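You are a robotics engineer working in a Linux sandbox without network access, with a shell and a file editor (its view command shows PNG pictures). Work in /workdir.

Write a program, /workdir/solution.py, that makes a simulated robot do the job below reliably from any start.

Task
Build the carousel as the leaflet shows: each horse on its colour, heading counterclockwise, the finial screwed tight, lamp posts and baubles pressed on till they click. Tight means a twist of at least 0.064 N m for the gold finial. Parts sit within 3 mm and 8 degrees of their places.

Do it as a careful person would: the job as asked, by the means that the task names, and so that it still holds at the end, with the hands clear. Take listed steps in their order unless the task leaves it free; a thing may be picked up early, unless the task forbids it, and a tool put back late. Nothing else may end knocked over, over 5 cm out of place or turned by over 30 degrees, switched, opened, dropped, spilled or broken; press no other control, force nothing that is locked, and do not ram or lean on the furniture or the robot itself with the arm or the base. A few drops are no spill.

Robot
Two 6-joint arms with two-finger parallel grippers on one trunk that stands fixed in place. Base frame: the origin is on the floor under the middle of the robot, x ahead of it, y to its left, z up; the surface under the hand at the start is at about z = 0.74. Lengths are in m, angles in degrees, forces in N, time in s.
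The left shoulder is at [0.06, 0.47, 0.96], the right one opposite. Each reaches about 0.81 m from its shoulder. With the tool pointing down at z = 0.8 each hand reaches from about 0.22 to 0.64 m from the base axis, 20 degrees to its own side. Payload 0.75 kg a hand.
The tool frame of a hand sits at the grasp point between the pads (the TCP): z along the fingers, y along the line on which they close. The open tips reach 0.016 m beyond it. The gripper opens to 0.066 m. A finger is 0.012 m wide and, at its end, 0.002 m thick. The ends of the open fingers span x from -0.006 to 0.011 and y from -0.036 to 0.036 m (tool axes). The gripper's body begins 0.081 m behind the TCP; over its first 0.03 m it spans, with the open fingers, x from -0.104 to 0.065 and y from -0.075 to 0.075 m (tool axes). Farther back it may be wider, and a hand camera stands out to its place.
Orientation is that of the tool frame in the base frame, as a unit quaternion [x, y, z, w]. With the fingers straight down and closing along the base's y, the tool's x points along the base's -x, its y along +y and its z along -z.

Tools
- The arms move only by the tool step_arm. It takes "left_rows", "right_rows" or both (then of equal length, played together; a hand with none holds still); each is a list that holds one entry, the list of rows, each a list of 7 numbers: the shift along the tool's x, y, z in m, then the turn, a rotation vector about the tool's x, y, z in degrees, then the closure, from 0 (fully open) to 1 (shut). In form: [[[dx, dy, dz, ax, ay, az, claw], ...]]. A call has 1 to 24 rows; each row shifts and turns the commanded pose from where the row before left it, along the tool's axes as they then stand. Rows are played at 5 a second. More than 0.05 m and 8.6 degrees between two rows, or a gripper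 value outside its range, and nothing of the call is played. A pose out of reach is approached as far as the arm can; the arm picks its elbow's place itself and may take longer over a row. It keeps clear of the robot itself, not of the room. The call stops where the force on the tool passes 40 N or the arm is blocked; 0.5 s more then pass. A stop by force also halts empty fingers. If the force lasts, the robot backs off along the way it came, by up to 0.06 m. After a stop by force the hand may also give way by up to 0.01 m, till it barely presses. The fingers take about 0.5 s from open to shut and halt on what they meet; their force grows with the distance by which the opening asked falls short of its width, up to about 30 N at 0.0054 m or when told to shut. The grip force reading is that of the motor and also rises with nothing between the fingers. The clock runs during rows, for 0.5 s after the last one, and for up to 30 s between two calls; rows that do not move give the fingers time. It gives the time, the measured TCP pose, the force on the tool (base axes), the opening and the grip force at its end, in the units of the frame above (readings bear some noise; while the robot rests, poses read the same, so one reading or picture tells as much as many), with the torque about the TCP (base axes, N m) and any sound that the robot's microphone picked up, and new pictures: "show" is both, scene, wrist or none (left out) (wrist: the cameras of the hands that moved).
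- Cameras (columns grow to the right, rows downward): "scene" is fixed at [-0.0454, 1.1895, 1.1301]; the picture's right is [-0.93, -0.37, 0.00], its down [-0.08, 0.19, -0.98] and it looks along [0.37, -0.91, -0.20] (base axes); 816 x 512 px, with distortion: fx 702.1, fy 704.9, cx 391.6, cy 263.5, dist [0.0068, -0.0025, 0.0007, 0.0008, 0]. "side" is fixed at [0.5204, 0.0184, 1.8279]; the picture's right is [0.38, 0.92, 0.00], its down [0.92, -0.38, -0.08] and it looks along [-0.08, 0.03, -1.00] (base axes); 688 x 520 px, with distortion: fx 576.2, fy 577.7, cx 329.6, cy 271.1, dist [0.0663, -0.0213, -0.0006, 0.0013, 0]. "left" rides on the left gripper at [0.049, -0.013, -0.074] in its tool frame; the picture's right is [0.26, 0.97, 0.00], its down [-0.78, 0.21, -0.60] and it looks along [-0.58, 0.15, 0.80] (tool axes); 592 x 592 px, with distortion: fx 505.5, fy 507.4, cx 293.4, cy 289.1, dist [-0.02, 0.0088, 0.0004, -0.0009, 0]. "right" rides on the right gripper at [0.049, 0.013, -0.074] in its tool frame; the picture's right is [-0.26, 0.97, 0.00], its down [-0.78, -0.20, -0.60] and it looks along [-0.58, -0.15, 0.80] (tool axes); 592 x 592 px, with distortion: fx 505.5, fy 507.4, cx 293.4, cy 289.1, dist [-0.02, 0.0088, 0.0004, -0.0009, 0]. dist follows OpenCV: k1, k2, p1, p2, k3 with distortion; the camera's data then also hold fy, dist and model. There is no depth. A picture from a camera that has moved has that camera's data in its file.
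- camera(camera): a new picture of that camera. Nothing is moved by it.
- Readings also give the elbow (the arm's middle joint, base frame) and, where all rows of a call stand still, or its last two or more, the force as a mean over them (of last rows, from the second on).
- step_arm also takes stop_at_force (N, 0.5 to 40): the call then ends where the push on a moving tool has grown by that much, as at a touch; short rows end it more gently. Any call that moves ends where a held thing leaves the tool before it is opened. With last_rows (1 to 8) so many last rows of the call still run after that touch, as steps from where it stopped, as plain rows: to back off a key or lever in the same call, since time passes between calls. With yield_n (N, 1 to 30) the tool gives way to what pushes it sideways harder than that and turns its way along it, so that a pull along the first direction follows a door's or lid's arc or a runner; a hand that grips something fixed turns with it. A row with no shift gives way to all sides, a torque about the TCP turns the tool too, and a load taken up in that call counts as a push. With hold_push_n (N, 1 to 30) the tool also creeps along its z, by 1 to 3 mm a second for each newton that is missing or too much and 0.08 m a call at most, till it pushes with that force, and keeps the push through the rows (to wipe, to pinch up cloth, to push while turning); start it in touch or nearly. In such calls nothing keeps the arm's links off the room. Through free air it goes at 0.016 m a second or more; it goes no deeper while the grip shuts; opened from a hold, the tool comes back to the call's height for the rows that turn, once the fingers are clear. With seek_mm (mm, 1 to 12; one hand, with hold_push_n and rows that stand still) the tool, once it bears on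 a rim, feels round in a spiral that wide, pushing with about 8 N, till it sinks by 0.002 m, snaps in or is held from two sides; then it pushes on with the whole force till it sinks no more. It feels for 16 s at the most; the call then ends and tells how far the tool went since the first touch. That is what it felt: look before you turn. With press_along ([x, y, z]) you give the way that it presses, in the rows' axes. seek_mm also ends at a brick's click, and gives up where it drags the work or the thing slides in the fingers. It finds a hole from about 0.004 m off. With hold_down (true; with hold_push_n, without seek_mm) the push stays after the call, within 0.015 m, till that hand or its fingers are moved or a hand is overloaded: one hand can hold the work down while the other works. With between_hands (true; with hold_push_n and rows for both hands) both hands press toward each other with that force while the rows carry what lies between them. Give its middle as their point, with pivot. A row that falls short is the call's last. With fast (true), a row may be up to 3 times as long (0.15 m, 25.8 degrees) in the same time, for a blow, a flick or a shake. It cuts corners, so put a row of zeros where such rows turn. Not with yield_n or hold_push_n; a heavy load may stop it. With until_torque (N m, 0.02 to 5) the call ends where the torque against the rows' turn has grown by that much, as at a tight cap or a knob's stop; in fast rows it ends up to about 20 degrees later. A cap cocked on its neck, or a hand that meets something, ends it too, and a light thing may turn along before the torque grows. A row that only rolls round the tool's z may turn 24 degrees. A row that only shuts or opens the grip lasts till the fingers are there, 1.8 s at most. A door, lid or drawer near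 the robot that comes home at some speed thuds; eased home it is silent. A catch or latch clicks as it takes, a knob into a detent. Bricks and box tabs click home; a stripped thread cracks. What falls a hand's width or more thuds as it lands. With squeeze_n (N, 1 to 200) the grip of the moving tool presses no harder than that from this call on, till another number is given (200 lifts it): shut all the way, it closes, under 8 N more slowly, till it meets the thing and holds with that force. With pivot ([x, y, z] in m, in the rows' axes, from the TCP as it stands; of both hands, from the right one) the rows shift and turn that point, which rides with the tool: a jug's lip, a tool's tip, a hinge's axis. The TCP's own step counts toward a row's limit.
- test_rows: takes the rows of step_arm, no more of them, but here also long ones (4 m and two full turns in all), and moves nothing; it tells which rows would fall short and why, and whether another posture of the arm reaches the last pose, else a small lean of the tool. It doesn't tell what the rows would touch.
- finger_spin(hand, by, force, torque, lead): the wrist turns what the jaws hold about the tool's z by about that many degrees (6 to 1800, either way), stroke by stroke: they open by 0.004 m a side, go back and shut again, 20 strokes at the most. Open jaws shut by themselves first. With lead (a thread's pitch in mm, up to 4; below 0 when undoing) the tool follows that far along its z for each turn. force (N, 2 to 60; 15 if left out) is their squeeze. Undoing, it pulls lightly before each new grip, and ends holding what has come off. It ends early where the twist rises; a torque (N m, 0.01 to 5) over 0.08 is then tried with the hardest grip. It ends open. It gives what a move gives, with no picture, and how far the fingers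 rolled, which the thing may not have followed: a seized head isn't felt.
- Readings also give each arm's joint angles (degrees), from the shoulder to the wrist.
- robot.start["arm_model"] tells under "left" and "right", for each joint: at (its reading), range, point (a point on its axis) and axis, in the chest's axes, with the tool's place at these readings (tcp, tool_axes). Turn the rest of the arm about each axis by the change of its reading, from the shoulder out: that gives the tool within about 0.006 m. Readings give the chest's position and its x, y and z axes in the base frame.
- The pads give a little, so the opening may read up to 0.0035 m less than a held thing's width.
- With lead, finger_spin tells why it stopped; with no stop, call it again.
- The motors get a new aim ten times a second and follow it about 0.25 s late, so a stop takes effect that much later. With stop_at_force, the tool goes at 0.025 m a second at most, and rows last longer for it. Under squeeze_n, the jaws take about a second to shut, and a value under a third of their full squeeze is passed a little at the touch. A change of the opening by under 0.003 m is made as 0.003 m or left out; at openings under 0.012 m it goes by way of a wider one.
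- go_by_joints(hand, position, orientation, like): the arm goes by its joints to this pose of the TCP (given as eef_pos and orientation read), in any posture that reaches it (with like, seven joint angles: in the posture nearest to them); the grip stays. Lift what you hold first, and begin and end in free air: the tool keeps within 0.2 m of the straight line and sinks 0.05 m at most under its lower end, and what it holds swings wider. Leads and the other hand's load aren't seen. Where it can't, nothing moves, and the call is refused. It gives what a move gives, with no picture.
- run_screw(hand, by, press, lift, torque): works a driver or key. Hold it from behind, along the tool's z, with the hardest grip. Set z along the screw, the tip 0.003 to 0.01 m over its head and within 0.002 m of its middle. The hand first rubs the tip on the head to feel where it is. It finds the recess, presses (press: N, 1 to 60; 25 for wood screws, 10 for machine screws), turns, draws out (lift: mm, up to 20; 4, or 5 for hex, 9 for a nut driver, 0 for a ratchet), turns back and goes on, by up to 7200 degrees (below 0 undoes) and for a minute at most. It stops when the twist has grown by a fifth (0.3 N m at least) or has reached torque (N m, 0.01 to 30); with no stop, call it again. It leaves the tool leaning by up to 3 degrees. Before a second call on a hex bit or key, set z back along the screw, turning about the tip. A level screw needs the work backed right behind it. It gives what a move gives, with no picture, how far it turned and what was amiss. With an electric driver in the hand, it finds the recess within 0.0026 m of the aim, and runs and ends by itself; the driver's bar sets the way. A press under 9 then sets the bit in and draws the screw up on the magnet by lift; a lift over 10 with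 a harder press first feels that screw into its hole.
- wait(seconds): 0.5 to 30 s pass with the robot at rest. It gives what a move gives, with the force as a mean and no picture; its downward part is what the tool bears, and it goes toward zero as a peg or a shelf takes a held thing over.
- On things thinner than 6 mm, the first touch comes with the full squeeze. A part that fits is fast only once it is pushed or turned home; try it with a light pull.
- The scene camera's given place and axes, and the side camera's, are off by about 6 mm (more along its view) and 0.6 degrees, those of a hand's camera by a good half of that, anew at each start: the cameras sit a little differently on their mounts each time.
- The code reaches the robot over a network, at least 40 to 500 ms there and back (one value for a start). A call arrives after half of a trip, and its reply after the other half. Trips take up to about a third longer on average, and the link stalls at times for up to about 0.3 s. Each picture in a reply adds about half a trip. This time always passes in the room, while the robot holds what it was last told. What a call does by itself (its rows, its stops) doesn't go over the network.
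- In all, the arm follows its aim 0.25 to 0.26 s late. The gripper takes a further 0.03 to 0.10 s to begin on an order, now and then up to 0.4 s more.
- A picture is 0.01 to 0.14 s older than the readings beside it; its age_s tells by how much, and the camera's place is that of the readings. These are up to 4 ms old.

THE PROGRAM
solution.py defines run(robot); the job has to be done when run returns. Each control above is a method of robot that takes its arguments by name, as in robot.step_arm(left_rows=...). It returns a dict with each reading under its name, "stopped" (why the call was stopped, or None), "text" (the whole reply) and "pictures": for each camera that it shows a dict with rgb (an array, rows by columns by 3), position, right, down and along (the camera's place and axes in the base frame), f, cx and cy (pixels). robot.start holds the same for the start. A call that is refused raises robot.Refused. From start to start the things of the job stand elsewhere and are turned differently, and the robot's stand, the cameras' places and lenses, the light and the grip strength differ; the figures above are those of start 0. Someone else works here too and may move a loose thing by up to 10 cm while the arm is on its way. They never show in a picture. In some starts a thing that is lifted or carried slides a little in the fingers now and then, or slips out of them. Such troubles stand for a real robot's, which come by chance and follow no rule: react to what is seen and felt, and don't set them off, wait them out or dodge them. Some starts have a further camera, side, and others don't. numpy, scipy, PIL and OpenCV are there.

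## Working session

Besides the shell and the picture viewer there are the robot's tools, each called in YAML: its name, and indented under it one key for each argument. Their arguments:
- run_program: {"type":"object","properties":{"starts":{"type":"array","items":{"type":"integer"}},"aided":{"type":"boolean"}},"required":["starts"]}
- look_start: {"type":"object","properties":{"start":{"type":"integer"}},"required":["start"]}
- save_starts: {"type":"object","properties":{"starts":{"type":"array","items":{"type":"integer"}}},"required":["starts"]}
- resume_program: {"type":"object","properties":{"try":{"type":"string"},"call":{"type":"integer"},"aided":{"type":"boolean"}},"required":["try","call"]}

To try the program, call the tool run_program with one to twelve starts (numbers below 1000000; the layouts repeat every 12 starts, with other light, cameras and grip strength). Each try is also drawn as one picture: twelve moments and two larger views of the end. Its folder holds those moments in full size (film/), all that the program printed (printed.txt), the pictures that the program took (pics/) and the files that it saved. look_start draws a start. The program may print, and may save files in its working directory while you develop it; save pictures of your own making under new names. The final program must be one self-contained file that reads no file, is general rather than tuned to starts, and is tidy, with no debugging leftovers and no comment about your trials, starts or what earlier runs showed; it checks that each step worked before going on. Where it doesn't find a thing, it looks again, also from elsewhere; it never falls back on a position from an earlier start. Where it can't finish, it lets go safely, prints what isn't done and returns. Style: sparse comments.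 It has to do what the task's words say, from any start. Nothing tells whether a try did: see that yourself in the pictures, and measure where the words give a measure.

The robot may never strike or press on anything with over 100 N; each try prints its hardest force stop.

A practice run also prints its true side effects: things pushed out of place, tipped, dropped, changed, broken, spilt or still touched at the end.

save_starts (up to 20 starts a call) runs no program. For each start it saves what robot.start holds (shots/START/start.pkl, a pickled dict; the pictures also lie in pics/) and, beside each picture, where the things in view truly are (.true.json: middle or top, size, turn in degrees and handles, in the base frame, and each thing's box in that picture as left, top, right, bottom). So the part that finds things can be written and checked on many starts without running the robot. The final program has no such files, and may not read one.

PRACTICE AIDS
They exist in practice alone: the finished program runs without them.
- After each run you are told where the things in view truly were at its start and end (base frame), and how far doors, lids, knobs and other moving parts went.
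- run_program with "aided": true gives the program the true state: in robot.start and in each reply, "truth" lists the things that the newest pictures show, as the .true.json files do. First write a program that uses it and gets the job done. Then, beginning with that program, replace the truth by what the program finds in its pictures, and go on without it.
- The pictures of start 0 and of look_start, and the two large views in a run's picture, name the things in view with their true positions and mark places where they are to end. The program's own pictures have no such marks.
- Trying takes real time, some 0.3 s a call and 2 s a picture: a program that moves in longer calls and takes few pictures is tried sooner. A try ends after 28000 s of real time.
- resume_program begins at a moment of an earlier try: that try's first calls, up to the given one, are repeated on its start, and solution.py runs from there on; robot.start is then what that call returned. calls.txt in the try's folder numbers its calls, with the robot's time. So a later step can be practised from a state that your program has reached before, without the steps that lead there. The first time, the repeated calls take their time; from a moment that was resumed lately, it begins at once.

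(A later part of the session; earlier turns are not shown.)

```bash
cd /workdir; cat src/70_bench.py src/80_hands.py
```

```text
# ---------------------------------------------------------------- the bench as the robot knows it

WORK_AREA = (np.abs(SEARCH_AREA[..., :2] - (-0.06, 0)) < (0.27, 0.56)).all(2)
ON_DECK = norm(SEARCH_AREA[..., :2], axis=2) < DECK_RADIUS
SWEEPS = ([(0.13, 0.02), (0.1, 0.17), (0.1, 0.34), (-0.04, 0.42), (-0.19, 0.36), (-0.03, 0.22), (-0.19, 0.15), (-0.17, -0.02)],
          [(0.12, 0.09), (0.12, 0.26), (0.04, 0.46), (-0.13, 0.48), (-0.25, 0.3), (-0.11, 0.28), (-0.1, 0.1), (-0.26, 0.05)])
DECK_IN_PLACE = DECK, np.eye(4)


class Part:
    """One of the things to be fitted; its pose is the last one known."""

    def __init__(self, kind):
        self.kind, self.shape, self.pose, self.state = kind, kind.shape, None, MISSING

    @property
    def middle(self):
        return apply(self.pose, [self.shape.middle])[0]


class Bench:
    """Both arms, the parts and the fixed things around them."""

    def __init__(self, robot):
        self.robot = robot
        self.arms = [Arm(robot, side) for side in ("left", "right")]
        self.parts = [Part(kind) for kind in SEARCH_ORDER for _ in range(4 if kind in (POST, BAUBLE) else 1)]
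        self.clutter = np.zeros_like(WORK_AREA)
        self.scenery = np.float32(np.maximum(0.06, TABLE_Z + 1.9 * (FLOOR_PLAN[..., 0] - 0.15)))

    def those(self, state, *kinds):
        return [part for part in self.parts if part.state == state and (not kinds or part.kind in kinds)]

    def things(self, *without):
        """The (shape, pose) pairs of the deck and of the parts that lie about or are fitted."""
        return [DECK_IN_PLACE] + [(p.shape, p.pose) for p in self.those(LOOSE) + self.those(FITTED) if p not in without]

    def terrain(self, *without):
        return Terrain(self.scenery, self.things(*without))

    def other(self, arm):
        return self.arms[arm is self.arms[0]]

    def nearer(self, point):
        """The free arm, or the one that is nearer to this point."""
        return min(self.arms, key=lambda arm: (arm.part is not None, norm(arm.base[:2, 3] - point[:2])))

    def surroundings(self, arm):
        other = self.other(arm)
        return Terrain(self.scenery, self.things(), limbs(other) + burden(other))

    def move(self, arm, q):
        """Takes an arm to a posture, round the parts and the other arm."""
        travel(arm, q, self.surroundings(arm))

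    def move_to_best(self, arm, postures, costs):
        """Takes an arm to the cheapest of these postures that it can get to; gives its index."""
        for _ in range(min(len(postures), 4)):
            index = costs.argmin()
            try:
                self.move(arm, postures[index])
                return index
            except NoWay:
                costs = costs + 9 * bell((postures - postures[index]) * JOINT_WEIGHTS, 15 * DEG)
        raise NoWay(f"the {arm.side} camera cannot be brought there")

    def park(self, arm):
        if np.abs(arm.q - PARKED).max() > 6 * DEG:
            self.move(arm, PARKED)

    def look_at(self, arm, target, distance, sight=DOWN, margin=0.03):
        """Takes a picture of a point, from as near to this line of sight as the arm can."""
        self.park(self.other(arm))
        q, sights, cost = viewpoints(arm, target, distance * np.array([0.85, 1, 1.15]), self.terrain(), margin)
        self.move_to_best(arm, q, cost + 8 * norm(sights - sight, axis=1) ** 2 + 0.2 * norm(q - arm.q, axis=1))
        return arm.look()

    def find_deck(self, arm):
        for target in ((0, 0, 0), (0, 0.15, 0), (0, -0.15, 0), (-0.12, 0, 0), (-0.12, 0.25, 0), (-0.12, -0.25, 0)):
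            view = self.look_at(arm, np.array(target), 0.34, margin=0.07)
            guess = spot_deck(view, 0.3, np.arange(0, 360, 10) * DEG)
            sighting = guess is not None and sight_deck(view, guess)
            if sighting:
                arm.stand = inv(guess) @ arm.stand
                arm.calibrate(view.q, *sighting)
                return view
        raise Trouble("the carousel's deck is not to be seen")

    def calibrate(self, arm, count=10):
        """Looks at the deck from postures that differ as much as they can; gives the views."""
        views = [self.find_deck(arm)]
        terrain, visited = self.terrain(), [arm.q]
        while len(views) < count:
            if len(visited) > 2 * count:
                raise Trouble("the deck is not seen well enough")
            margin = 0.06 if len(views) < 4 else 0.025
            q, sights, cost = viewpoints(arm, np.zeros(3), (0.17, 0.22, 0.28, 0.34), terrain, margin)
            novelty = norm((q[:, None] - visited) * (3, 2, 1.5, 1, 1, 0.8), axis=2).min(1)
            cost = 0.3 * cost + 0.12 * norm(q - arm.q, axis=1) + 9 * (sights[:, 2] > -0.55) - novelty
            visited.append(q[self.move_to_best(arm, q, cost)])
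            view = arm.look()
            guess = spot_deck(view, 0.07, np.arange(-8, 9, 4) * DEG)
            sighting = guess is not None and sight_deck(view, guess)
            if sighting:
                arm.calibrate(view.q, *sighting)
                views.append(view)
        for view in views:
            arm.locate(view)
        return views

    def sweep(self, arm, spots):
        """Pictures of this arm's half of the bench."""
        return [self.look_at(arm, np.array([x, -arm.signs[0] * y, TRAY_Z]), 0.3) for x, y in spots]

    def bareness(self, views):
        for view in views:
            view.cover([DECK_IN_PLACE])
        return poll(SEARCH_AREA, views, [WOOD, GREY])

    def platform(self):
        """A height map of what the arms stand on."""
        left, right = (arm.base[:3, 3] for arm in self.arms)
        ahead = (FLOOR_PLAN - left[:2]) @ unit(np.cross(left - right, -DOWN))[:2]
        beside = np.minimum(norm(FLOOR_PLAN - left[:2], axis=2), norm(FLOOR_PLAN - right[:2], axis=2))
        return np.select([beside < 0.125, ahead < 0.13], [left[2], left[2] - 0.11], TABLE_Z)

    def map_scenery(self, views):
        """Whatever wide thing hides the table, and is neither deck nor canopy, counts as a steep mound."""
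        known = norm(SEARCH_AREA[..., :2], axis=2) < 0.105
        for canopy in self.those(LOOSE, CANOPY):
            known |= norm(SEARCH_AREA[..., :2] - canopy.pose[:2, 3], axis=2) < 0.09
        clutter = cv2.morphologyEx(np.uint8((self.bareness(views) < 0.4) & ~known), cv2.MORPH_OPEN, disc_mask(7))
        clutter |= np.maximum.accumulate(clutter * (SEARCH_AREA[..., 0] > TRAY_HIGH[0]))
        self.clutter = cv2.dilate(clutter, disc_mask(1)) > 0
        wide = cv2.resize(np.uint8(self.clutter), FLOOR_PLAN.shape[1::-1], interpolation=cv2.INTER_NEAREST)
        mound = 0.01 * wide + 2.2 * CELL * cv2.distanceTransform(wide, cv2.DIST_L2, 3)
        mound = np.minimum(mound, np.where(FLOOR_PLAN[..., 0] > TRAY_HIGH[0], 0.35, 0.11))
        self.scenery = np.float32(np.max([ground(FLOOR_PLAN), TABLE_Z + mound, self.platform()], 0))
        stamp(self.scenery, TRAY, np.eye(4))

    def seek(self, views, kinds=SEARCH_ORDER):
        """Looks in these views for the missing parts, first off the deck and then on it."""
        bare = self.bareness(views)
        busy = (cv2.dilate(np.uint8(bare < 0.5), disc_mask(2)) > 0) & ~self.clutter
        for on_deck, kind in itertools.product((False, True), kinds):
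            missing, things = self.those(MISSING, kind), self.things()
            if missing:
                area = ON_DECK if on_deck else WORK_AREA & (bare < 0.3 if kind is CANOPY else busy)
                for view in views:
                    view.cover(things[on_deck:])
                found = search(kind, views, things, len(missing), area, 0.55 if on_deck else 0.35)
                for part, pose in zip(missing, found):
                    part.pose, part.state = pose, LOOSE

    def review(self, views):
        """Counts those loose parts as missing whose places these views show without them."""
        for part in self.those(LOOSE):
            near = [view for view in views if view.holds(view.project(apply(part.pose, part.shape.points[:20]))).all()]
            for view in near:
                view.cover(self.things(part))
            near = [view for view in near if view.shows(view.project(apply(part.pose, part.shape.points[:40]))).mean() > 0.7]
            if near and likeness(part.shape, climb(part.shape, part.pose[None], near[:3])[0][:1], near[:3])[0] < 0.15:
                part.state = MISSING

    def survey(self):
        """Calibrates the arms and finds the parts and the things around them."""
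        views = []
        for arm in self.arms:
            views += self.calibrate(arm) + self.sweep(arm, SWEEPS[0])
        self.map_bench(views)
        if self.those(MISSING):
            self.map_bench(views + [view for arm in self.arms for view in self.sweep(arm, SWEEPS[1])])

    def map_bench(self, views):
        self.seek(views, [CANOPY])
        self.map_scenery(views)
        self.seek(views)

    def find(self):
        """Looks for the missing parts: about where they were, then all over the bench."""
        views = []
        for part in self.those(MISSING):
            if part.state == MISSING and part.pose is not None:
                spot = np.r_[part.middle[:2], ground(part.middle)]
                near = [self.look_at(self.nearer(spot), spot, 0.27, unit(DOWN + (x, y, 0)))
                        for x, y in ((-0.2, 0), (0.3, 0.6), (0.3, -0.6))]
                self.review(near)
                self.seek(near)
                views += near
        for spots in SWEEPS:
            if self.those(MISSING):
                views += [view for arm in self.arms for view in self.sweep(arm, spots)]
                self.review(views)
                self.seek(views)

# ---------------------------------------------------------------- picking up and putting down

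RESTING_SPREAD, HELD_SPREAD = (6, 6, 1.5, 2, 2, 15), (3, 0.5, 3, 3, 10, 3)
PINCH = shift(PAD_END[0], 0, 10 * MM)


def best_fit(fits):
    return max(fits, key=lambda fit: fit[1])


def clamped(hold):
    """A part's pose in the hand once the pads have set its axis square to them or along them."""
    axis = hold[:3, 2]
    return PINCH @ twist(np.r_[0, 0, 0, between(axis, axis * ((0, 1, 0) if abs(axis[1]) > 0.9 else (1, 0, 1)))]) @ inv(PINCH) @ hold


class Hands(Bench):
    """Picks parts up, measures how they sit in the hand and puts them down."""

    def measure(self, part, pose, views, spread=(3, 3, 3, 5, 5, 5)):
        """Fits a part to close views, from about this pose; gives the pose and how good it is."""
        kind, things = part.kind, self.things(part)
        spread = (*spread[:5], 0.7) if kind in COLUMNS else spread
        starts = pose @ turn(Z, np.array([0, -6, 6] if kind is CANOPY else [0]) * DEG)
        return best_fit(refine(kind, start, views, things, anchored(kind, start, spread), (10, 6, 4, 3, 2, 2))
                        for start in starts)

    def square_up(self, column, pose, views, trust=0.15):
        """A column's pose with the turn of its square ends measured anew."""
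        turned = squared(column.kind, pose, views, self.things(column), trust)
        return self.measure(column, turned, views, (1, 1, 1, 2, 2, 2))[0]

    def sight(self, part, views):
        """Sets a loose part's pose right by close views."""
        kind, things = part.kind, self.things(part)
        for view in views:
            view.cover(things)
        near = climb(part.shape, part.pose[None], views)[0][0]
        fits = [refine(kind, start, views, things, anchored(kind, start, RESTING_SPREAD), (12, 7, 4, 3, 2))
                for start in (part.pose, near, *look_alikes(kind, near))]
        pose, quality = best_fit([(fits[0][0], fits[0][1] + 0.04), *fits])
        if quality < 0.4:
            part.state = MISSING
            raise Trouble(f"the {kind.name} is not where it was")
        part.pose = right_way_round(kind, facing(kind.period * (kind not in COLUMNS), part.pose, pose), views)

    def examine(self, column):
        """Finds out how the square ends of a loose column are turned."""
        if socketed(column.pose):
            column.pose = shift(*column.pose[:3, 3])
            return
        arm, end = self.nearer(column.middle), column.pose[:3, 3]
        toward = unit(column.pose[:2, 2] + 0.3 * (end - arm.base[:3, 3])[:2])
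        views = [self.look_at(arm, end, 0.18, unit(turn(Z, side * 40 * DEG)[:3, :2] @ toward + 0.5 * DOWN), 0.02)
                 for side in (-1, 1)]
        self.sight(column, views)
        column.pose = self.square_up(column, column.pose, views, 0)

    def lookout(self, arm, tool):
        """A posture short of a grip from which the camera sees the part."""
        tools = raised(tool @ shift(z=-0.04), np.arange(0.01, 0.12, 0.01))
        q = arm.joints(tools, arm.joints(tool))
        free = self.terrain().passes(arm, q, 12 * MM) & (norm(arm.tool(q) - tools, axis=(1, 2)) < 0.02)
        if not free.any():
            raise Trouble("there is no room above the part")
        return q[free.argmax()]

    def grasp(self, arm, part, tool, opening):
        """Takes a part with this pose of the hand and lifts it; False if a close look shows that it lies otherwise."""
        self.park(self.other(arm))
        arm.rest(2, FULL_OPENING)
        self.move(arm, self.lookout(arm, tool))
        known, middle = part.pose, shift(*part.shape.middle)
        self.sight(part, [arm.look()])
        if (norm(gap(known @ middle, part.pose @ middle).reshape(2, 3), axis=1) > (5 * MM, 10 * DEG)).any():
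            return False
        tool = part.pose @ inv(known) @ tool
        above = max(arm.tool()[2, 3] - tool[2, 3], 0.02)
        arm.glide(raised(tool, above), raised(tool, 15 * MM), opening=opening)
        arm.poise(raised(tool, 5 * MM), PAD_END, 2 * MM, 2)
        arm.land(tool)
        arm.confirm(tool, 3 * MM)
        hold, planned = inv(arm.tool()) @ part.pose, inv(tool) @ part.pose
        arm.rest(5, 0)
        arm.part, arm.hold, part.state = part, clamped(shift(y=(planned - hold)[1, 3]) @ hold), HELD
        arm.lift(above)
        if part.kind not in HORSES:
            self.feel_hold(arm)
        elif arm.opening > 5 * MM:
            raise Trouble("the fingers have missed the horse's pole")
        return True

    def refit_hold(self, arm, views, fit):
        """Measures how the part sits in the hand, even if it has slid or swung there; False if it is not made out."""
        fits = [fit(arm.held())]
        if fits[0][1] < 0.6:
            x, z, swing = RANDOM.normal(0, (5 * MM, 5 * MM, 25 * DEG), (1500, 3)).T
            poses = arm.tool() @ PINCH @ shift(x, 0, z) @ turn(Y, swing) @ inv(PINCH) @ arm.hold
            fits += [fit(pose) for pose in poses[np.argsort(-likeness(arm.part.shape, poses, views))[:3]]]
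        pose, quality = best_fit([(fits[0][0], fits[0][1] + 0.03), *fits])
        if quality > 0.35:
            arm.hold = inv(arm.tool()) @ pose
        return quality > 0.35

    def feel_hold(self, arm):
        """Measures the hold with the hand's own camera."""
        view, kind = arm.look(), arm.part.kind
        view.cover([])
        self.refit_hold(arm, [view], lambda start: refine(
            kind, start, [view], [], anchored(kind, start, HELD_SPREAD, arm.tool() @ PINCH), (16, 10, 6, 4, 3)))

    def hover(self, arm, tool):
        """Brings a hand over this pose, as high as suits the arm."""
        self.park(self.other(arm))
        heights = np.linspace(HOVER, LINE_UP, 5)
        q = arm.joints(raised(tool, heights), arm.joints(tool))
        self.move(arm, q[np.argmin(np.minimum(arm.cost(q), 9) - 40 * heights)])

    def let_go(self, arm, pose, state):
        arm.slacken()
        width, terrain = max(arm.opening + MM, arm.part.kind.width), self.terrain()
        roomy = terrain.clears(raised(arm.tool(), 4 * MM)[None], width + FINGER_ROOM)[0]
        arm.release(pose, state)
        arm.rest(3, width + (FINGER_ROOM if roomy else RELEASE_ROOM))
        arm.lift(HOVER, pace=0.01)

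    def put_down(self, arm, pose, state=LOOSE):
        tool = pose @ inv(arm.hold)
        self.hover(arm, tool)
        arm.poise(raised(tool, 7 * MM), PAD_END, 2 * MM, 2)
        arm.land(raised(tool, -3 * MM))
        arm.confirm(raised(tool, -MM), 6 * MM)
        self.let_go(arm, pose, state)

    def set_aside(self, arm):
        """Puts the part in this hand down in the open: at rest if that can be done, or else to be looked for."""
        part, terrain = arm.part, self.terrain()
        part.pose = arm.held()
        places = resting_places(part, self.arms, terrain)
        cost, _, place = best_pose(arm, places, terrain, FINGER_ROOM, 2.0 * (part.kind is POST) * places[:, 2, 2])
        if np.isfinite(cost):
            return self.put_down(arm, place)
        attitudes = turn(Z, np.arange(0, 360, 30) * DEG)[:, None] @ [part.pose, turn(Y, np.pi) @ arm.hold]
        attitudes[..., :3, 3] = 0
        places = [shift(*spot) @ attitudes for spot in free_spots(part.shape.radius, self.arms, terrain)]
        places = dropped(part.shape, np.reshape(places, (-1, 4, 4)) @ shift(*-part.shape.middle))
        places = raised(places, np.array([[0], [5], [10]]) * MM).reshape(-1, 4, 4)
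        cost, _, place = best_pose(arm, places, terrain, FINGER_ROOM, 300 * apply(places, [part.shape.middle])[:, 0, 2])
        if not np.isfinite(cost):
            raise Trouble(f"there is no place to put the {part.kind.name} down")
        self.put_down(arm, place, MISSING)
        self.find()

    def fetch(self, part, goals):
        """Ends with the part in a hand that can bring it to one of the goals; gives that arm."""
        for _ in range(7):
            terrain = self.terrain(part)
            route = Route(part, goals, self.arms, terrain)
            if part.state != LOOSE or not np.isfinite(route.cost):
                raise Trouble(f"no hand can bring the {part.kind.name} to its place")
            if self.grasp(route.arm, part, route.tool, route.opening):
                direct = best_pose(route.arm, goals, terrain, RELEASE_ROOM, rise=part.kind.mouth + LINE_UP)[0]
                onward, _, place = best_pose(route.arm, route.places, terrain, FINGER_ROOM, route.worth)
                if np.isfinite(direct) and direct < onward + 1:
                    return route.arm
                if np.isfinite(onward):
                    self.put_down(route.arm, place)
                else:
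                    self.set_aside(route.arm)
        raise Trouble(f"the {part.kind.name} does not come into a useful grip")
```

```bash
cd /workdir; cat src/85_fitting.py src/90_builder.py
```

```text
# ---------------------------------------------------------------- fitting parts

AIM_SPOTS = combos(*[np.arange(-2, 2.01, 0.1) * MM] * 2).T
THUMB_GAP, THREAD = 5 * MM, 6 * MM
FINIAL_OPENING, FINIAL_SQUEEZE, FINIAL_TORQUE = FINIAL.width + FINGER_ROOM, 14, 0.08


class Seat:
    """The place of a part on the deck, or on the part that carries it."""

    def __init__(self, offset, carrier=None):
        self.offset, self.carrier = offset, carrier

    @property
    def base(self):
        return (self.carrier.shape, self.carrier.pose) if self.carrier else DECK_IN_PLACE

    @property
    def pose(self):
        return self.base[1] @ self.offset


class Fitter(Hands):
    """Sets parts into their seats with one hand while the other hand's camera watches."""

    def watch_posts(self, watcher, points):
        """Postures from which the free arm's camera sees these points, their costs and the costs of pairing them."""
        blockers, middle = self.things() + limbs(self.other(watcher)), points.mean(0)
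        q, sights, cost = viewpoints(watcher, middle, (0.15, 0.18, 0.22, 0.27), self.surroundings(watcher), 22 * MM)
        eyes = (watcher.tool(q) @ watcher.mount)[:, :3, 3]
        hidden = np.mean([cast(p, unit(eyes - p), blockers)[0] < norm(eyes - p, axis=1) for p in points], 0)
        cost = 0.3 * cost + 8 * hidden + 10 * norm(eyes - middle, axis=1) + 8 * (sights[:, 2] + 0.5) ** 2
        level = unit(sights[:, :2])
        return q, cost, 4 * (level @ level.T) ** 2 + 0.1 * norm(q - q[:, None], axis=2)

    def witness(self, watcher):
        view = watcher.look()
        view.screens += limbs(self.other(watcher))[:3]
        view.cover([])
        return view

    def register(self, views, seat):
        """Sets the poses of these views right by the thing that bears the seat."""
        if seat.carrier and seat.carrier.kind is CANOPY:
            seat.carrier.pose = self.measure(seat.carrier, seat.carrier.pose, views, (1, 1, 0.3, 1, 1, 5))[0]
        shape, pose = seat.base
        others = [thing for thing in self.things() if thing[0] is not shape] + sum(map(burden, self.arms), [])
        stiffness = np.diag(np.repeat([1 / (1.5 * MM), 1 / (0.5 * DEG)], 3) ** 2)
        for view in views:
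            seen, view.met, _, _ = fit_shape(shape, pose, [view], lambda p: (stiffness, gap(p, pose)), others, (10, 6, 4, 3, 2, 2))
            view.pose = pose @ inv(seen) @ view.pose
            view.screens = [(screen, pose @ inv(seen) @ place) for screen, place in view.screens]
        return views

    def watch(self, watcher, points, seat):
        """Two views of these points from different sides."""
        q, cost, pairing = self.watch_posts(watcher, points)
        partners = (cost + pairing).min(1, initial=np.inf)
        first = self.move_to_best(watcher, q, cost + partners + 1e-3 * norm(q - watcher.q, axis=1))
        view = self.witness(watcher)
        self.move_to_best(watcher, q, cost + pairing[first])
        return self.register([view, self.witness(watcher)], seat)

    def approach(self, arm, seat):
        kind = arm.part.kind
        cost, _, goal = best_pose(arm, seat.pose[None], self.terrain(), 2 * MM, rise=kind.mouth + LINE_UP)
        if not np.isfinite(cost):
            raise Trouble(f"the {kind.name} cannot be brought to its place in this grip")
        self.hover(arm, raised(goal, kind.mouth) @ inv(arm.hold))

    def line_up(self, arm, seat):
        """Holds the part just over its seat and has the other hand measure how it sits; gives its goal."""
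        part, mouth = arm.part, arm.part.kind.mouth
        arm.glide(raised(facing(part.kind.period, arm.held(), seat.pose), mouth + LINE_UP) @ inv(arm.hold))
        views = self.watch(self.other(arm), apply(seat.pose, [(0, 0, mouth + z * MM) for z in (0, 12, 24)]), seat)
        if not self.refit_hold(arm, views, lambda start: self.measure(part, start, views)):
            raise Trouble(f"the {part.kind.name} does not sit well in the hand")
        if part.kind in COLUMNS:
            arm.hold = inv(arm.tool()) @ self.square_up(part, arm.held(), views)
        return facing(part.kind.period, arm.held(), seat.pose)

    def peck(self, arm, goal, tries=6):
        """Sets the part lightly on the likeliest spots, one after the other, till it sinks in."""
        mouth, foot = raised(goal, arm.part.kind.mouth), arm.hold[:3, 3]
        depth = np.clip(0.45 * arm.part.kind.mouth, 2.8 * MM, 4.5 * MM)
        bite = min(0.76 * depth, 0.6 * arm.part.kind.mouth)
        arm.poise(raised(mouth, 4 * MM) @ inv(arm.hold), foot, 0.8 * MM, 3)
        odds, drift = bell(AIM_SPOTS, 0.5 * MM), np.zeros(2)
        for _ in range(tries):
            spot = AIM_SPOTS[cv2.GaussianBlur(odds.reshape(41, 41), (0, 0), 3).argmax()]
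            arm.land(shift(*spot - drift, -depth) @ mouth @ inv(arm.hold))
            offset = (arm.held() - mouth)[:3, 3]
            if -bite - 0.2 * MM < offset[2] < 2.2 * MM - depth:
                arm.play([arm.aim + arm.give(1.5 * DOWN, foot)] * 2)
            if (arm.held() - mouth)[2, 3] < -bite:
                return True
            drift += 0.4 * (offset[:2] - spot)
            odds *= 1 - 0.9 * bell(AIM_SPOTS - offset[:2], 0.33 * MM)
        return False

    def enter(self, arm, seat):
        """Gets the part into its seat, as far as it goes without force; gives the pose that it has when home."""
        kind = arm.part.kind
        self.approach(arm, seat)
        for _ in range(6):
            goal = self.line_up(arm, seat)
            if norm(gap(arm.held(), goal)[3:]) > 7 * DEG:
                arm.lift(LINE_UP)
                self.approach(arm, seat)
            elif self.peck(arm, goal):
                views, held = self.register([self.witness(self.other(arm))], seat), arm.held()
                pose, quality = refine(kind, held, views, self.things(), anchored(kind, held, (1, 1, 3, 4, 4, 1)))
                goal = shift(*(held - goal)[:2, 3]) @ goal
                entered = quality > 0.3 and (pose - seat.pose)[2, 3] < max(kind.mouth - 1.2 * MM, 1.2 * MM)
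                if entered and self.sink(arm, goal):
                    return goal
        raise Trouble(f"the {kind.name} does not go in")

    def sink(self, arm, goal):
        """Slides a part down into its seat; False if it sticks."""
        for height in np.arange(0, arm.part.kind.mouth, 12 * MM)[::-1]:
            arm.glide(raised(goal, height) @ inv(arm.hold), pace=4 * MM)
            if (arm.held() - goal)[2, 3] > height + 12 * MM:
                break
        arm.play([arm.aim + arm.give(2 * DOWN, arm.hold[:3, 3])] * 2)
        return (arm.held() - goal)[2, 3] < 5 * MM

    def clicks(self):
        return sum("snap" in sound for arm in self.arms for sound in arm.sounds)

    def press(self, arm, point, floor, clicks):
        """Presses harder and harder with a point of the tool, till there is one more click or it sinks to the floor."""
        aim = arm.aim
        for force in range(6, 40, 3):
            if self.clicks() > clicks or apply(arm.tool(), [point])[0, 2] < floor:
                break
            arm.play([aim + arm.give(force * DOWN, point)] * 2)

    def thumb(self, part):
        """Presses a part home with the fingertips on its top."""
        top, clicks = raised(part.pose, 2 * part.shape.middle[2] - MM), self.clicks()
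        corners = shift(*PAD_END) @ shift(-5 * MM * np.clip(SLANTS / (15 * DEG), -1, 1))
        tools = top @ SPINS @ inv(corners @ turn(Y, np.pi - SLANTS))[:, None]
        costs = np.array([effort(arm, tools, self.terrain(part), THUMB_GAP) for arm in self.arms]) + 3 * SLANT_COSTS[:, None]
        if not np.isfinite(costs.min()):
            raise Trouble(f"no hand gets at the top of the {part.kind.name}")
        side, slant, spin = np.unravel_index(costs.argmin(), costs.shape)
        arm, tool, point = self.arms[side], tools[slant, spin], corners[slant, :3, 3]
        self.hover(arm, tool)
        arm.rest(4, THUMB_GAP)
        arm.poise(raised(tool, 6 * MM), point, 0.8 * MM)
        arm.land(raised(tool, -2 * MM))
        self.press(arm, point, top[2, 3] - 9 * MM, clicks)
        arm.slacken()
        arm.lift(HOVER)

    def inspect(self, part, seat):
        """Measures a part that has been let go; gives how far it is from its seat, as a nudge."""
        watcher = min(self.arms, key=lambda arm: -norm(arm.tool()[:2, 3] - part.pose[:2, 3]))
        views = self.watch(watcher, apply(part.pose, part.shape.points[:5]), seat)
        part.pose, quality = self.measure(part, part.pose, views, (1.5, 1.5, 2, 4, 4, 5))
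        if quality < 0.35:
            part.state = MISSING
            raise Trouble(f"the {part.kind.name} is not in its place")
        if part.kind is LOWER:
            part.pose = self.square_up(part, part.pose, views)
        middle = shift(*part.shape.middle)
        return gap(facing(part.kind.period, part.pose, seat.pose) @ middle, part.pose @ middle)

    def screw(self, finial, seat):
        """Turns the finial down till it withstands the torque."""
        terrain, home = self.terrain(finial), raised(upright(seat.pose), -THREAD)
        arm, tools = max(((arm, longest_stroke(arm, raised(home, 2 * MM), hold, terrain))
                          for hold in holds(FINIAL)[::-1] for arm in self.arms), key=lambda stroke: len(stroke[1]))
        if len(tools) < 5:
            raise Trouble("no hand can turn the finial")
        start = raised(tools[0], finial.pose[2, 3] - home[2, 3])
        arm.rest(2, FINIAL_OPENING)
        self.hover(arm, start)
        arm.poise(raised(start, 8 * MM), PAD_END, 1.5 * MM, 3)
        arm.land(start)
        arm.confirm(start, 3 * MM)
        try:
            self.wind(arm, finial, home, tools)
        finally:
            arm.rest(2, FINIAL_OPENING, squeeze_n=200)
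            arm.lift(HOVER)

    def wind(self, arm, finial, home, tools):
        """Turns stroke by stroke, first with open fingers, till the torque twice in a row is well over that of free turning.

        The fingers squeeze so lightly that they slide on the finial before its thread is harmed."""
        bits = np.array_split(np.arange(1, len(tools)), round(len(tools) / 6))
        free, firm, late = [[] for _ in bits], 0, 0.0
        for count in range(int(11 * len(SPINS) / len(tools))):
            pose, quality = self.measure(finial, finial.pose, [self.witness(arm)], (1.5, 1.5, 2, 2, 2, 2))
            if quality < 0.35:
                raise Trouble("the finial is not to be seen")
            left = np.clip(pose[2, 3] - home[2, 3], 0, THREAD)
            finial.pose, stroke, low = raised(home, left), raised(tools, left - MM), left < 1.5 * MM
            late += low * len(tools) / len(SPINS)
            if count:
                arm.rest(4, 0, squeeze_n=FINIAL_SQUEEZE + 4 * np.clip(late // 1.2 - 1, 0, 2))
                if abs(arm.opening - 23 * MM) > 2.4 * MM:
                    raise Trouble("the fingers have missed the finial")
            for bit, torques in zip(bits, free):
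                arm.glide(*stroke[bit])
                if count and low:
                    firm = (firm + 1) * (arm.wrench[5] > np.median(torques) + FINIAL_TORQUE)
                else:
                    torques.append(arm.wrench[5])
                if firm == 2:
                    return
            arm.rest(2, FINIAL_OPENING, squeeze_n=200)
            arm.glide(*raised(stroke[::-1], MM))
        raise Trouble("the finial does not get tight")

# ---------------------------------------------------------------- the leaflet

QUARTERS = turn(Z, np.arange(4) * 90 * DEG)
# The kind of part, the kind that carries it and its pose on that. The canopy is set a little ahead,
# as screwing the finial down takes up the play of the columns.
STEPS = [*((POST, None, QUARTERS[k] @ shift(47 * MM, 47 * MM)) for k in (0, 3, 1, 2)),
         *((HORSES[k], None, QUARTERS[k] @ shift(48 * MM, 0, -10 * MM) @ QUARTERS[1]) for k in (0, 1, 3, 2)),
         (LOWER, None, shift(z=-10 * MM)),
         (UPPER, LOWER, shift(z=40 * MM)),
         (CANOPY, UPPER, shift(z=50 * MM) @ turn(Z, 2.5 * DEG)),
         (FINIAL, CANOPY, shift(z=46 * MM + THREAD)),
         *((BAUBLE, CANOPY, QUARTERS[k] @ shift(54 * MM, 0, 21.7 * MM)) for k in (0, 1, 3, 2))]
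AWKWARD = 7


def built_before(kind):
    """The (shape, pose) pairs of all that will stand when the last part of this kind is fetched."""
    last = max(index for index, step in enumerate(STEPS) if step[0] is kind)
    things, poses = [DECK_IN_PLACE], {None: np.eye(4)}
    for fitted, carrier, offset in STEPS[:last]:
        poses[fitted] = poses[carrier] @ offset
        things.append((fitted.shape, poses[fitted]))
    return things


class Builder(Fitter):
    """Works through the leaflet's steps."""

    def __init__(self, robot):
        super().__init__(robot)
        self.done = self.clicks_before = 0

    def grip_cost(self, part, terrain=None):
        return best_grip(part, self.arms, terrain or self.terrain(part))[0]

    def move_aside(self, part):
        _, arm, tool, opening = best_grip(part, self.arms, self.terrain(part))
        if self.grasp(arm, part, tool, opening):
            self.set_aside(arm)

    def rake(self, part):
        """Pushes a part that no hand gets at into the open, with the foot of a horse."""
        horses = [horse for horse in self.those(LOOSE, *HORSES) if horse is not part and self.grip_cost(horse) < AWKWARD]
        if not horses:
            raise Trouble(f"no hand gets at the {part.kind.name}")
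        base = self.nearer(part.middle).base[:2, 3]
        horse, arm = min(horses, key=lambda h: abs(norm(h.middle[:2] - base) - 0.45) - h.pose[2, 2]), None
        for _ in range(12):
            terrain = self.terrain(part, horse)
            starts, shifts, costs = pushes(part, horse.shape, self.arms, terrain)
            if not len(starts):
                raise Trouble(f"the {part.kind.name} cannot be pushed")
            fresh, arm = arm is None, arm or self.fetch(horse, starts[np.argsort(costs)[:8]])
            cost, index, start = best_pose(arm, starts, terrain, 0, costs)
            if not np.isfinite(cost):
                break
            self.hover(arm, start @ inv(arm.hold))
            if fresh:
                self.line_up(arm, Seat(raised(start, 8 * MM)))
                self.park(self.other(arm))
            arm.poise(raised(start, 6 * MM) @ inv(arm.hold), arm.hold[:3, 3], 1.5 * MM, 3)
            arm.land(start @ inv(arm.hold))
            arm.confirm(start @ inv(arm.hold), 4 * MM)
            arm.glide(shift(*shifts[index]) @ start @ inv(arm.hold), pace=4 * MM)
            arm.lift(HOVER)
            part.pose, part.state = shift(*shifts[index]) @ part.pose, MISSING
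            self.find()
            if part.state != LOOSE or self.grip_cost(part) < AWKWARD - 2:
                break
        self.set_aside(arm)

    def open_up(self, part):
        """Makes a part easier to get at, by moving a neighbour that is in the way or else by raking it out."""
        neighbours = [p for p in self.those(LOOSE) if p is not part and self.grip_cost(p) < AWKWARD]
        cost, _, tool, opening = best_grip(part, self.arms, self.terrain(part, *neighbours))
        if cost < AWKWARD:
            blockers = [p for p in neighbours
                        if not Terrain(self.scenery - 1, [(p.shape, p.pose)]).clears(tool[None], opening, 3 * MM)]
        else:
            blockers = [p for p in neighbours if norm(p.middle - part.middle) < 0.1]
        if blockers:
            self.move_aside(min(blockers, key=lambda p: norm(p.middle - part.middle)))
        else:
            self.rake(part)

    def make_way(self):
        """Moves the parts away that no hand would get at once the carousel is growing."""
        for _ in range(16):
            shut_in = [part for part in self.those(LOOSE)
                       if self.grip_cost(part, Terrain(self.scenery, built_before(part.kind))) > AWKWARD]
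            if not shut_in:
                return
            cost, part = min(((self.grip_cost(part), part) for part in shut_in), key=lambda option: option[0])
            if cost < AWKWARD:
                self.move_aside(part)
            else:
                self.open_up(part)

    def choose(self, kind):
        """The loose part of this kind that is easiest to take."""
        for _ in range(4):
            parts = self.those(LOOSE, kind)
            if not parts:
                raise Trouble(f"no {kind.name} is to be found")
            cost, part = min(((self.grip_cost(part), part) for part in parts), key=lambda option: option[0])
            if np.isfinite(cost):
                return part
            self.open_up(part)
        raise Trouble(f"no hand gets at the {kind.name}")

    def set_in(self, kind, seat):
        """Fetches a part and leaves it in its seat."""
        part = self.choose(kind)
        if kind in COLUMNS:
            self.examine(part)
        arm = self.fetch(part, seat.pose[None])
        self.clicks_before = self.clicks()
        goal = self.enter(arm, seat)
        if kind in (POST, BAUBLE):
            self.press(arm, arm.hold[:3, 3], goal[2, 3] - 5 * MM, self.clicks_before)
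        self.let_go(arm, facing(kind.period, goal, seat.pose), FITTED)
        return part

    def step(self, kind, carrier, offset):
        """Does one step of the leaflet, or what is left of it, and checks it."""
        seat = Seat(offset, carrier and self.those(FITTED, carrier)[0])
        there = [part for part in self.those(FITTED, kind) if norm((part.pose - seat.pose)[:3, 3]) < 0.02]
        part = there[0] if there else self.set_in(kind, seat)
        if kind in (POST, BAUBLE) and self.clicks() > self.clicks_before:
            return
        miss = self.inspect(part, seat)
        if kind is FINIAL:
            miss[2] = max(miss[2], 0)
        if norm(miss[:3]) > 2.6 * MM or norm(miss[3:5]) > 4.5 * DEG or abs(miss[5]) > 6.5 * DEG:
            part.state = LOOSE
            raise Trouble(f"the {kind.name} does not sit well")
        if kind is FINIAL:
            self.screw(part, seat)
        elif kind in (POST, BAUBLE):
            self.thumb(part)
            if self.clicks() == self.clicks_before:
                raise Trouble(f"the {kind.name} does not click")
            part.pose = seat.pose

    def recover(self):
        """Lifts the hands out of the work, empties them and looks for what is missing."""
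        for arm in self.arms:
            if np.abs(arm.q - PARKED).max() > 6 * DEG:
                arm.lift(HOVER / 2 + (arm.part.kind.mouth if arm.part else 0))
        for arm in self.arms:
            if arm.part:
                self.set_aside(arm)

    def persist(self, job, *arguments, tries=6):
        for arm in self.arms:
            arm.mishaps = []
        for attempt in range(1, tries + 1):
            try:
                if attempt > 1:
                    self.recover()
                    self.find()
                return job(*arguments)
            except Trouble as trouble:
                print(f"Trouble: {trouble}.")
                if attempt == tries:
                    raise

    def build(self):
        self.survey()
        self.persist(self.make_way)
        for step in STEPS[self.done:]:
            self.persist(self.step, *step)
            self.done += 1

    def withdraw(self):
        if any(arm.part for arm in self.arms):
            self.recover()
        for arm in sorted(self.arms, key=lambda arm: -norm(arm.tool()[:2, 3])):
            self.park(arm)


def run(robot):
    builder = Builder(robot)
    for job in (builder.build, builder.withdraw):
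        try:
            job()
        except (Trouble, robot.Refused) as trouble:
            print(f"Giving up: {trouble}.")
    undone = [kind.name for kind, _, _ in STEPS[builder.done:]]
    print("Not done: " + ", ".join(undone) + "." if undone else "The carousel is built.")
```

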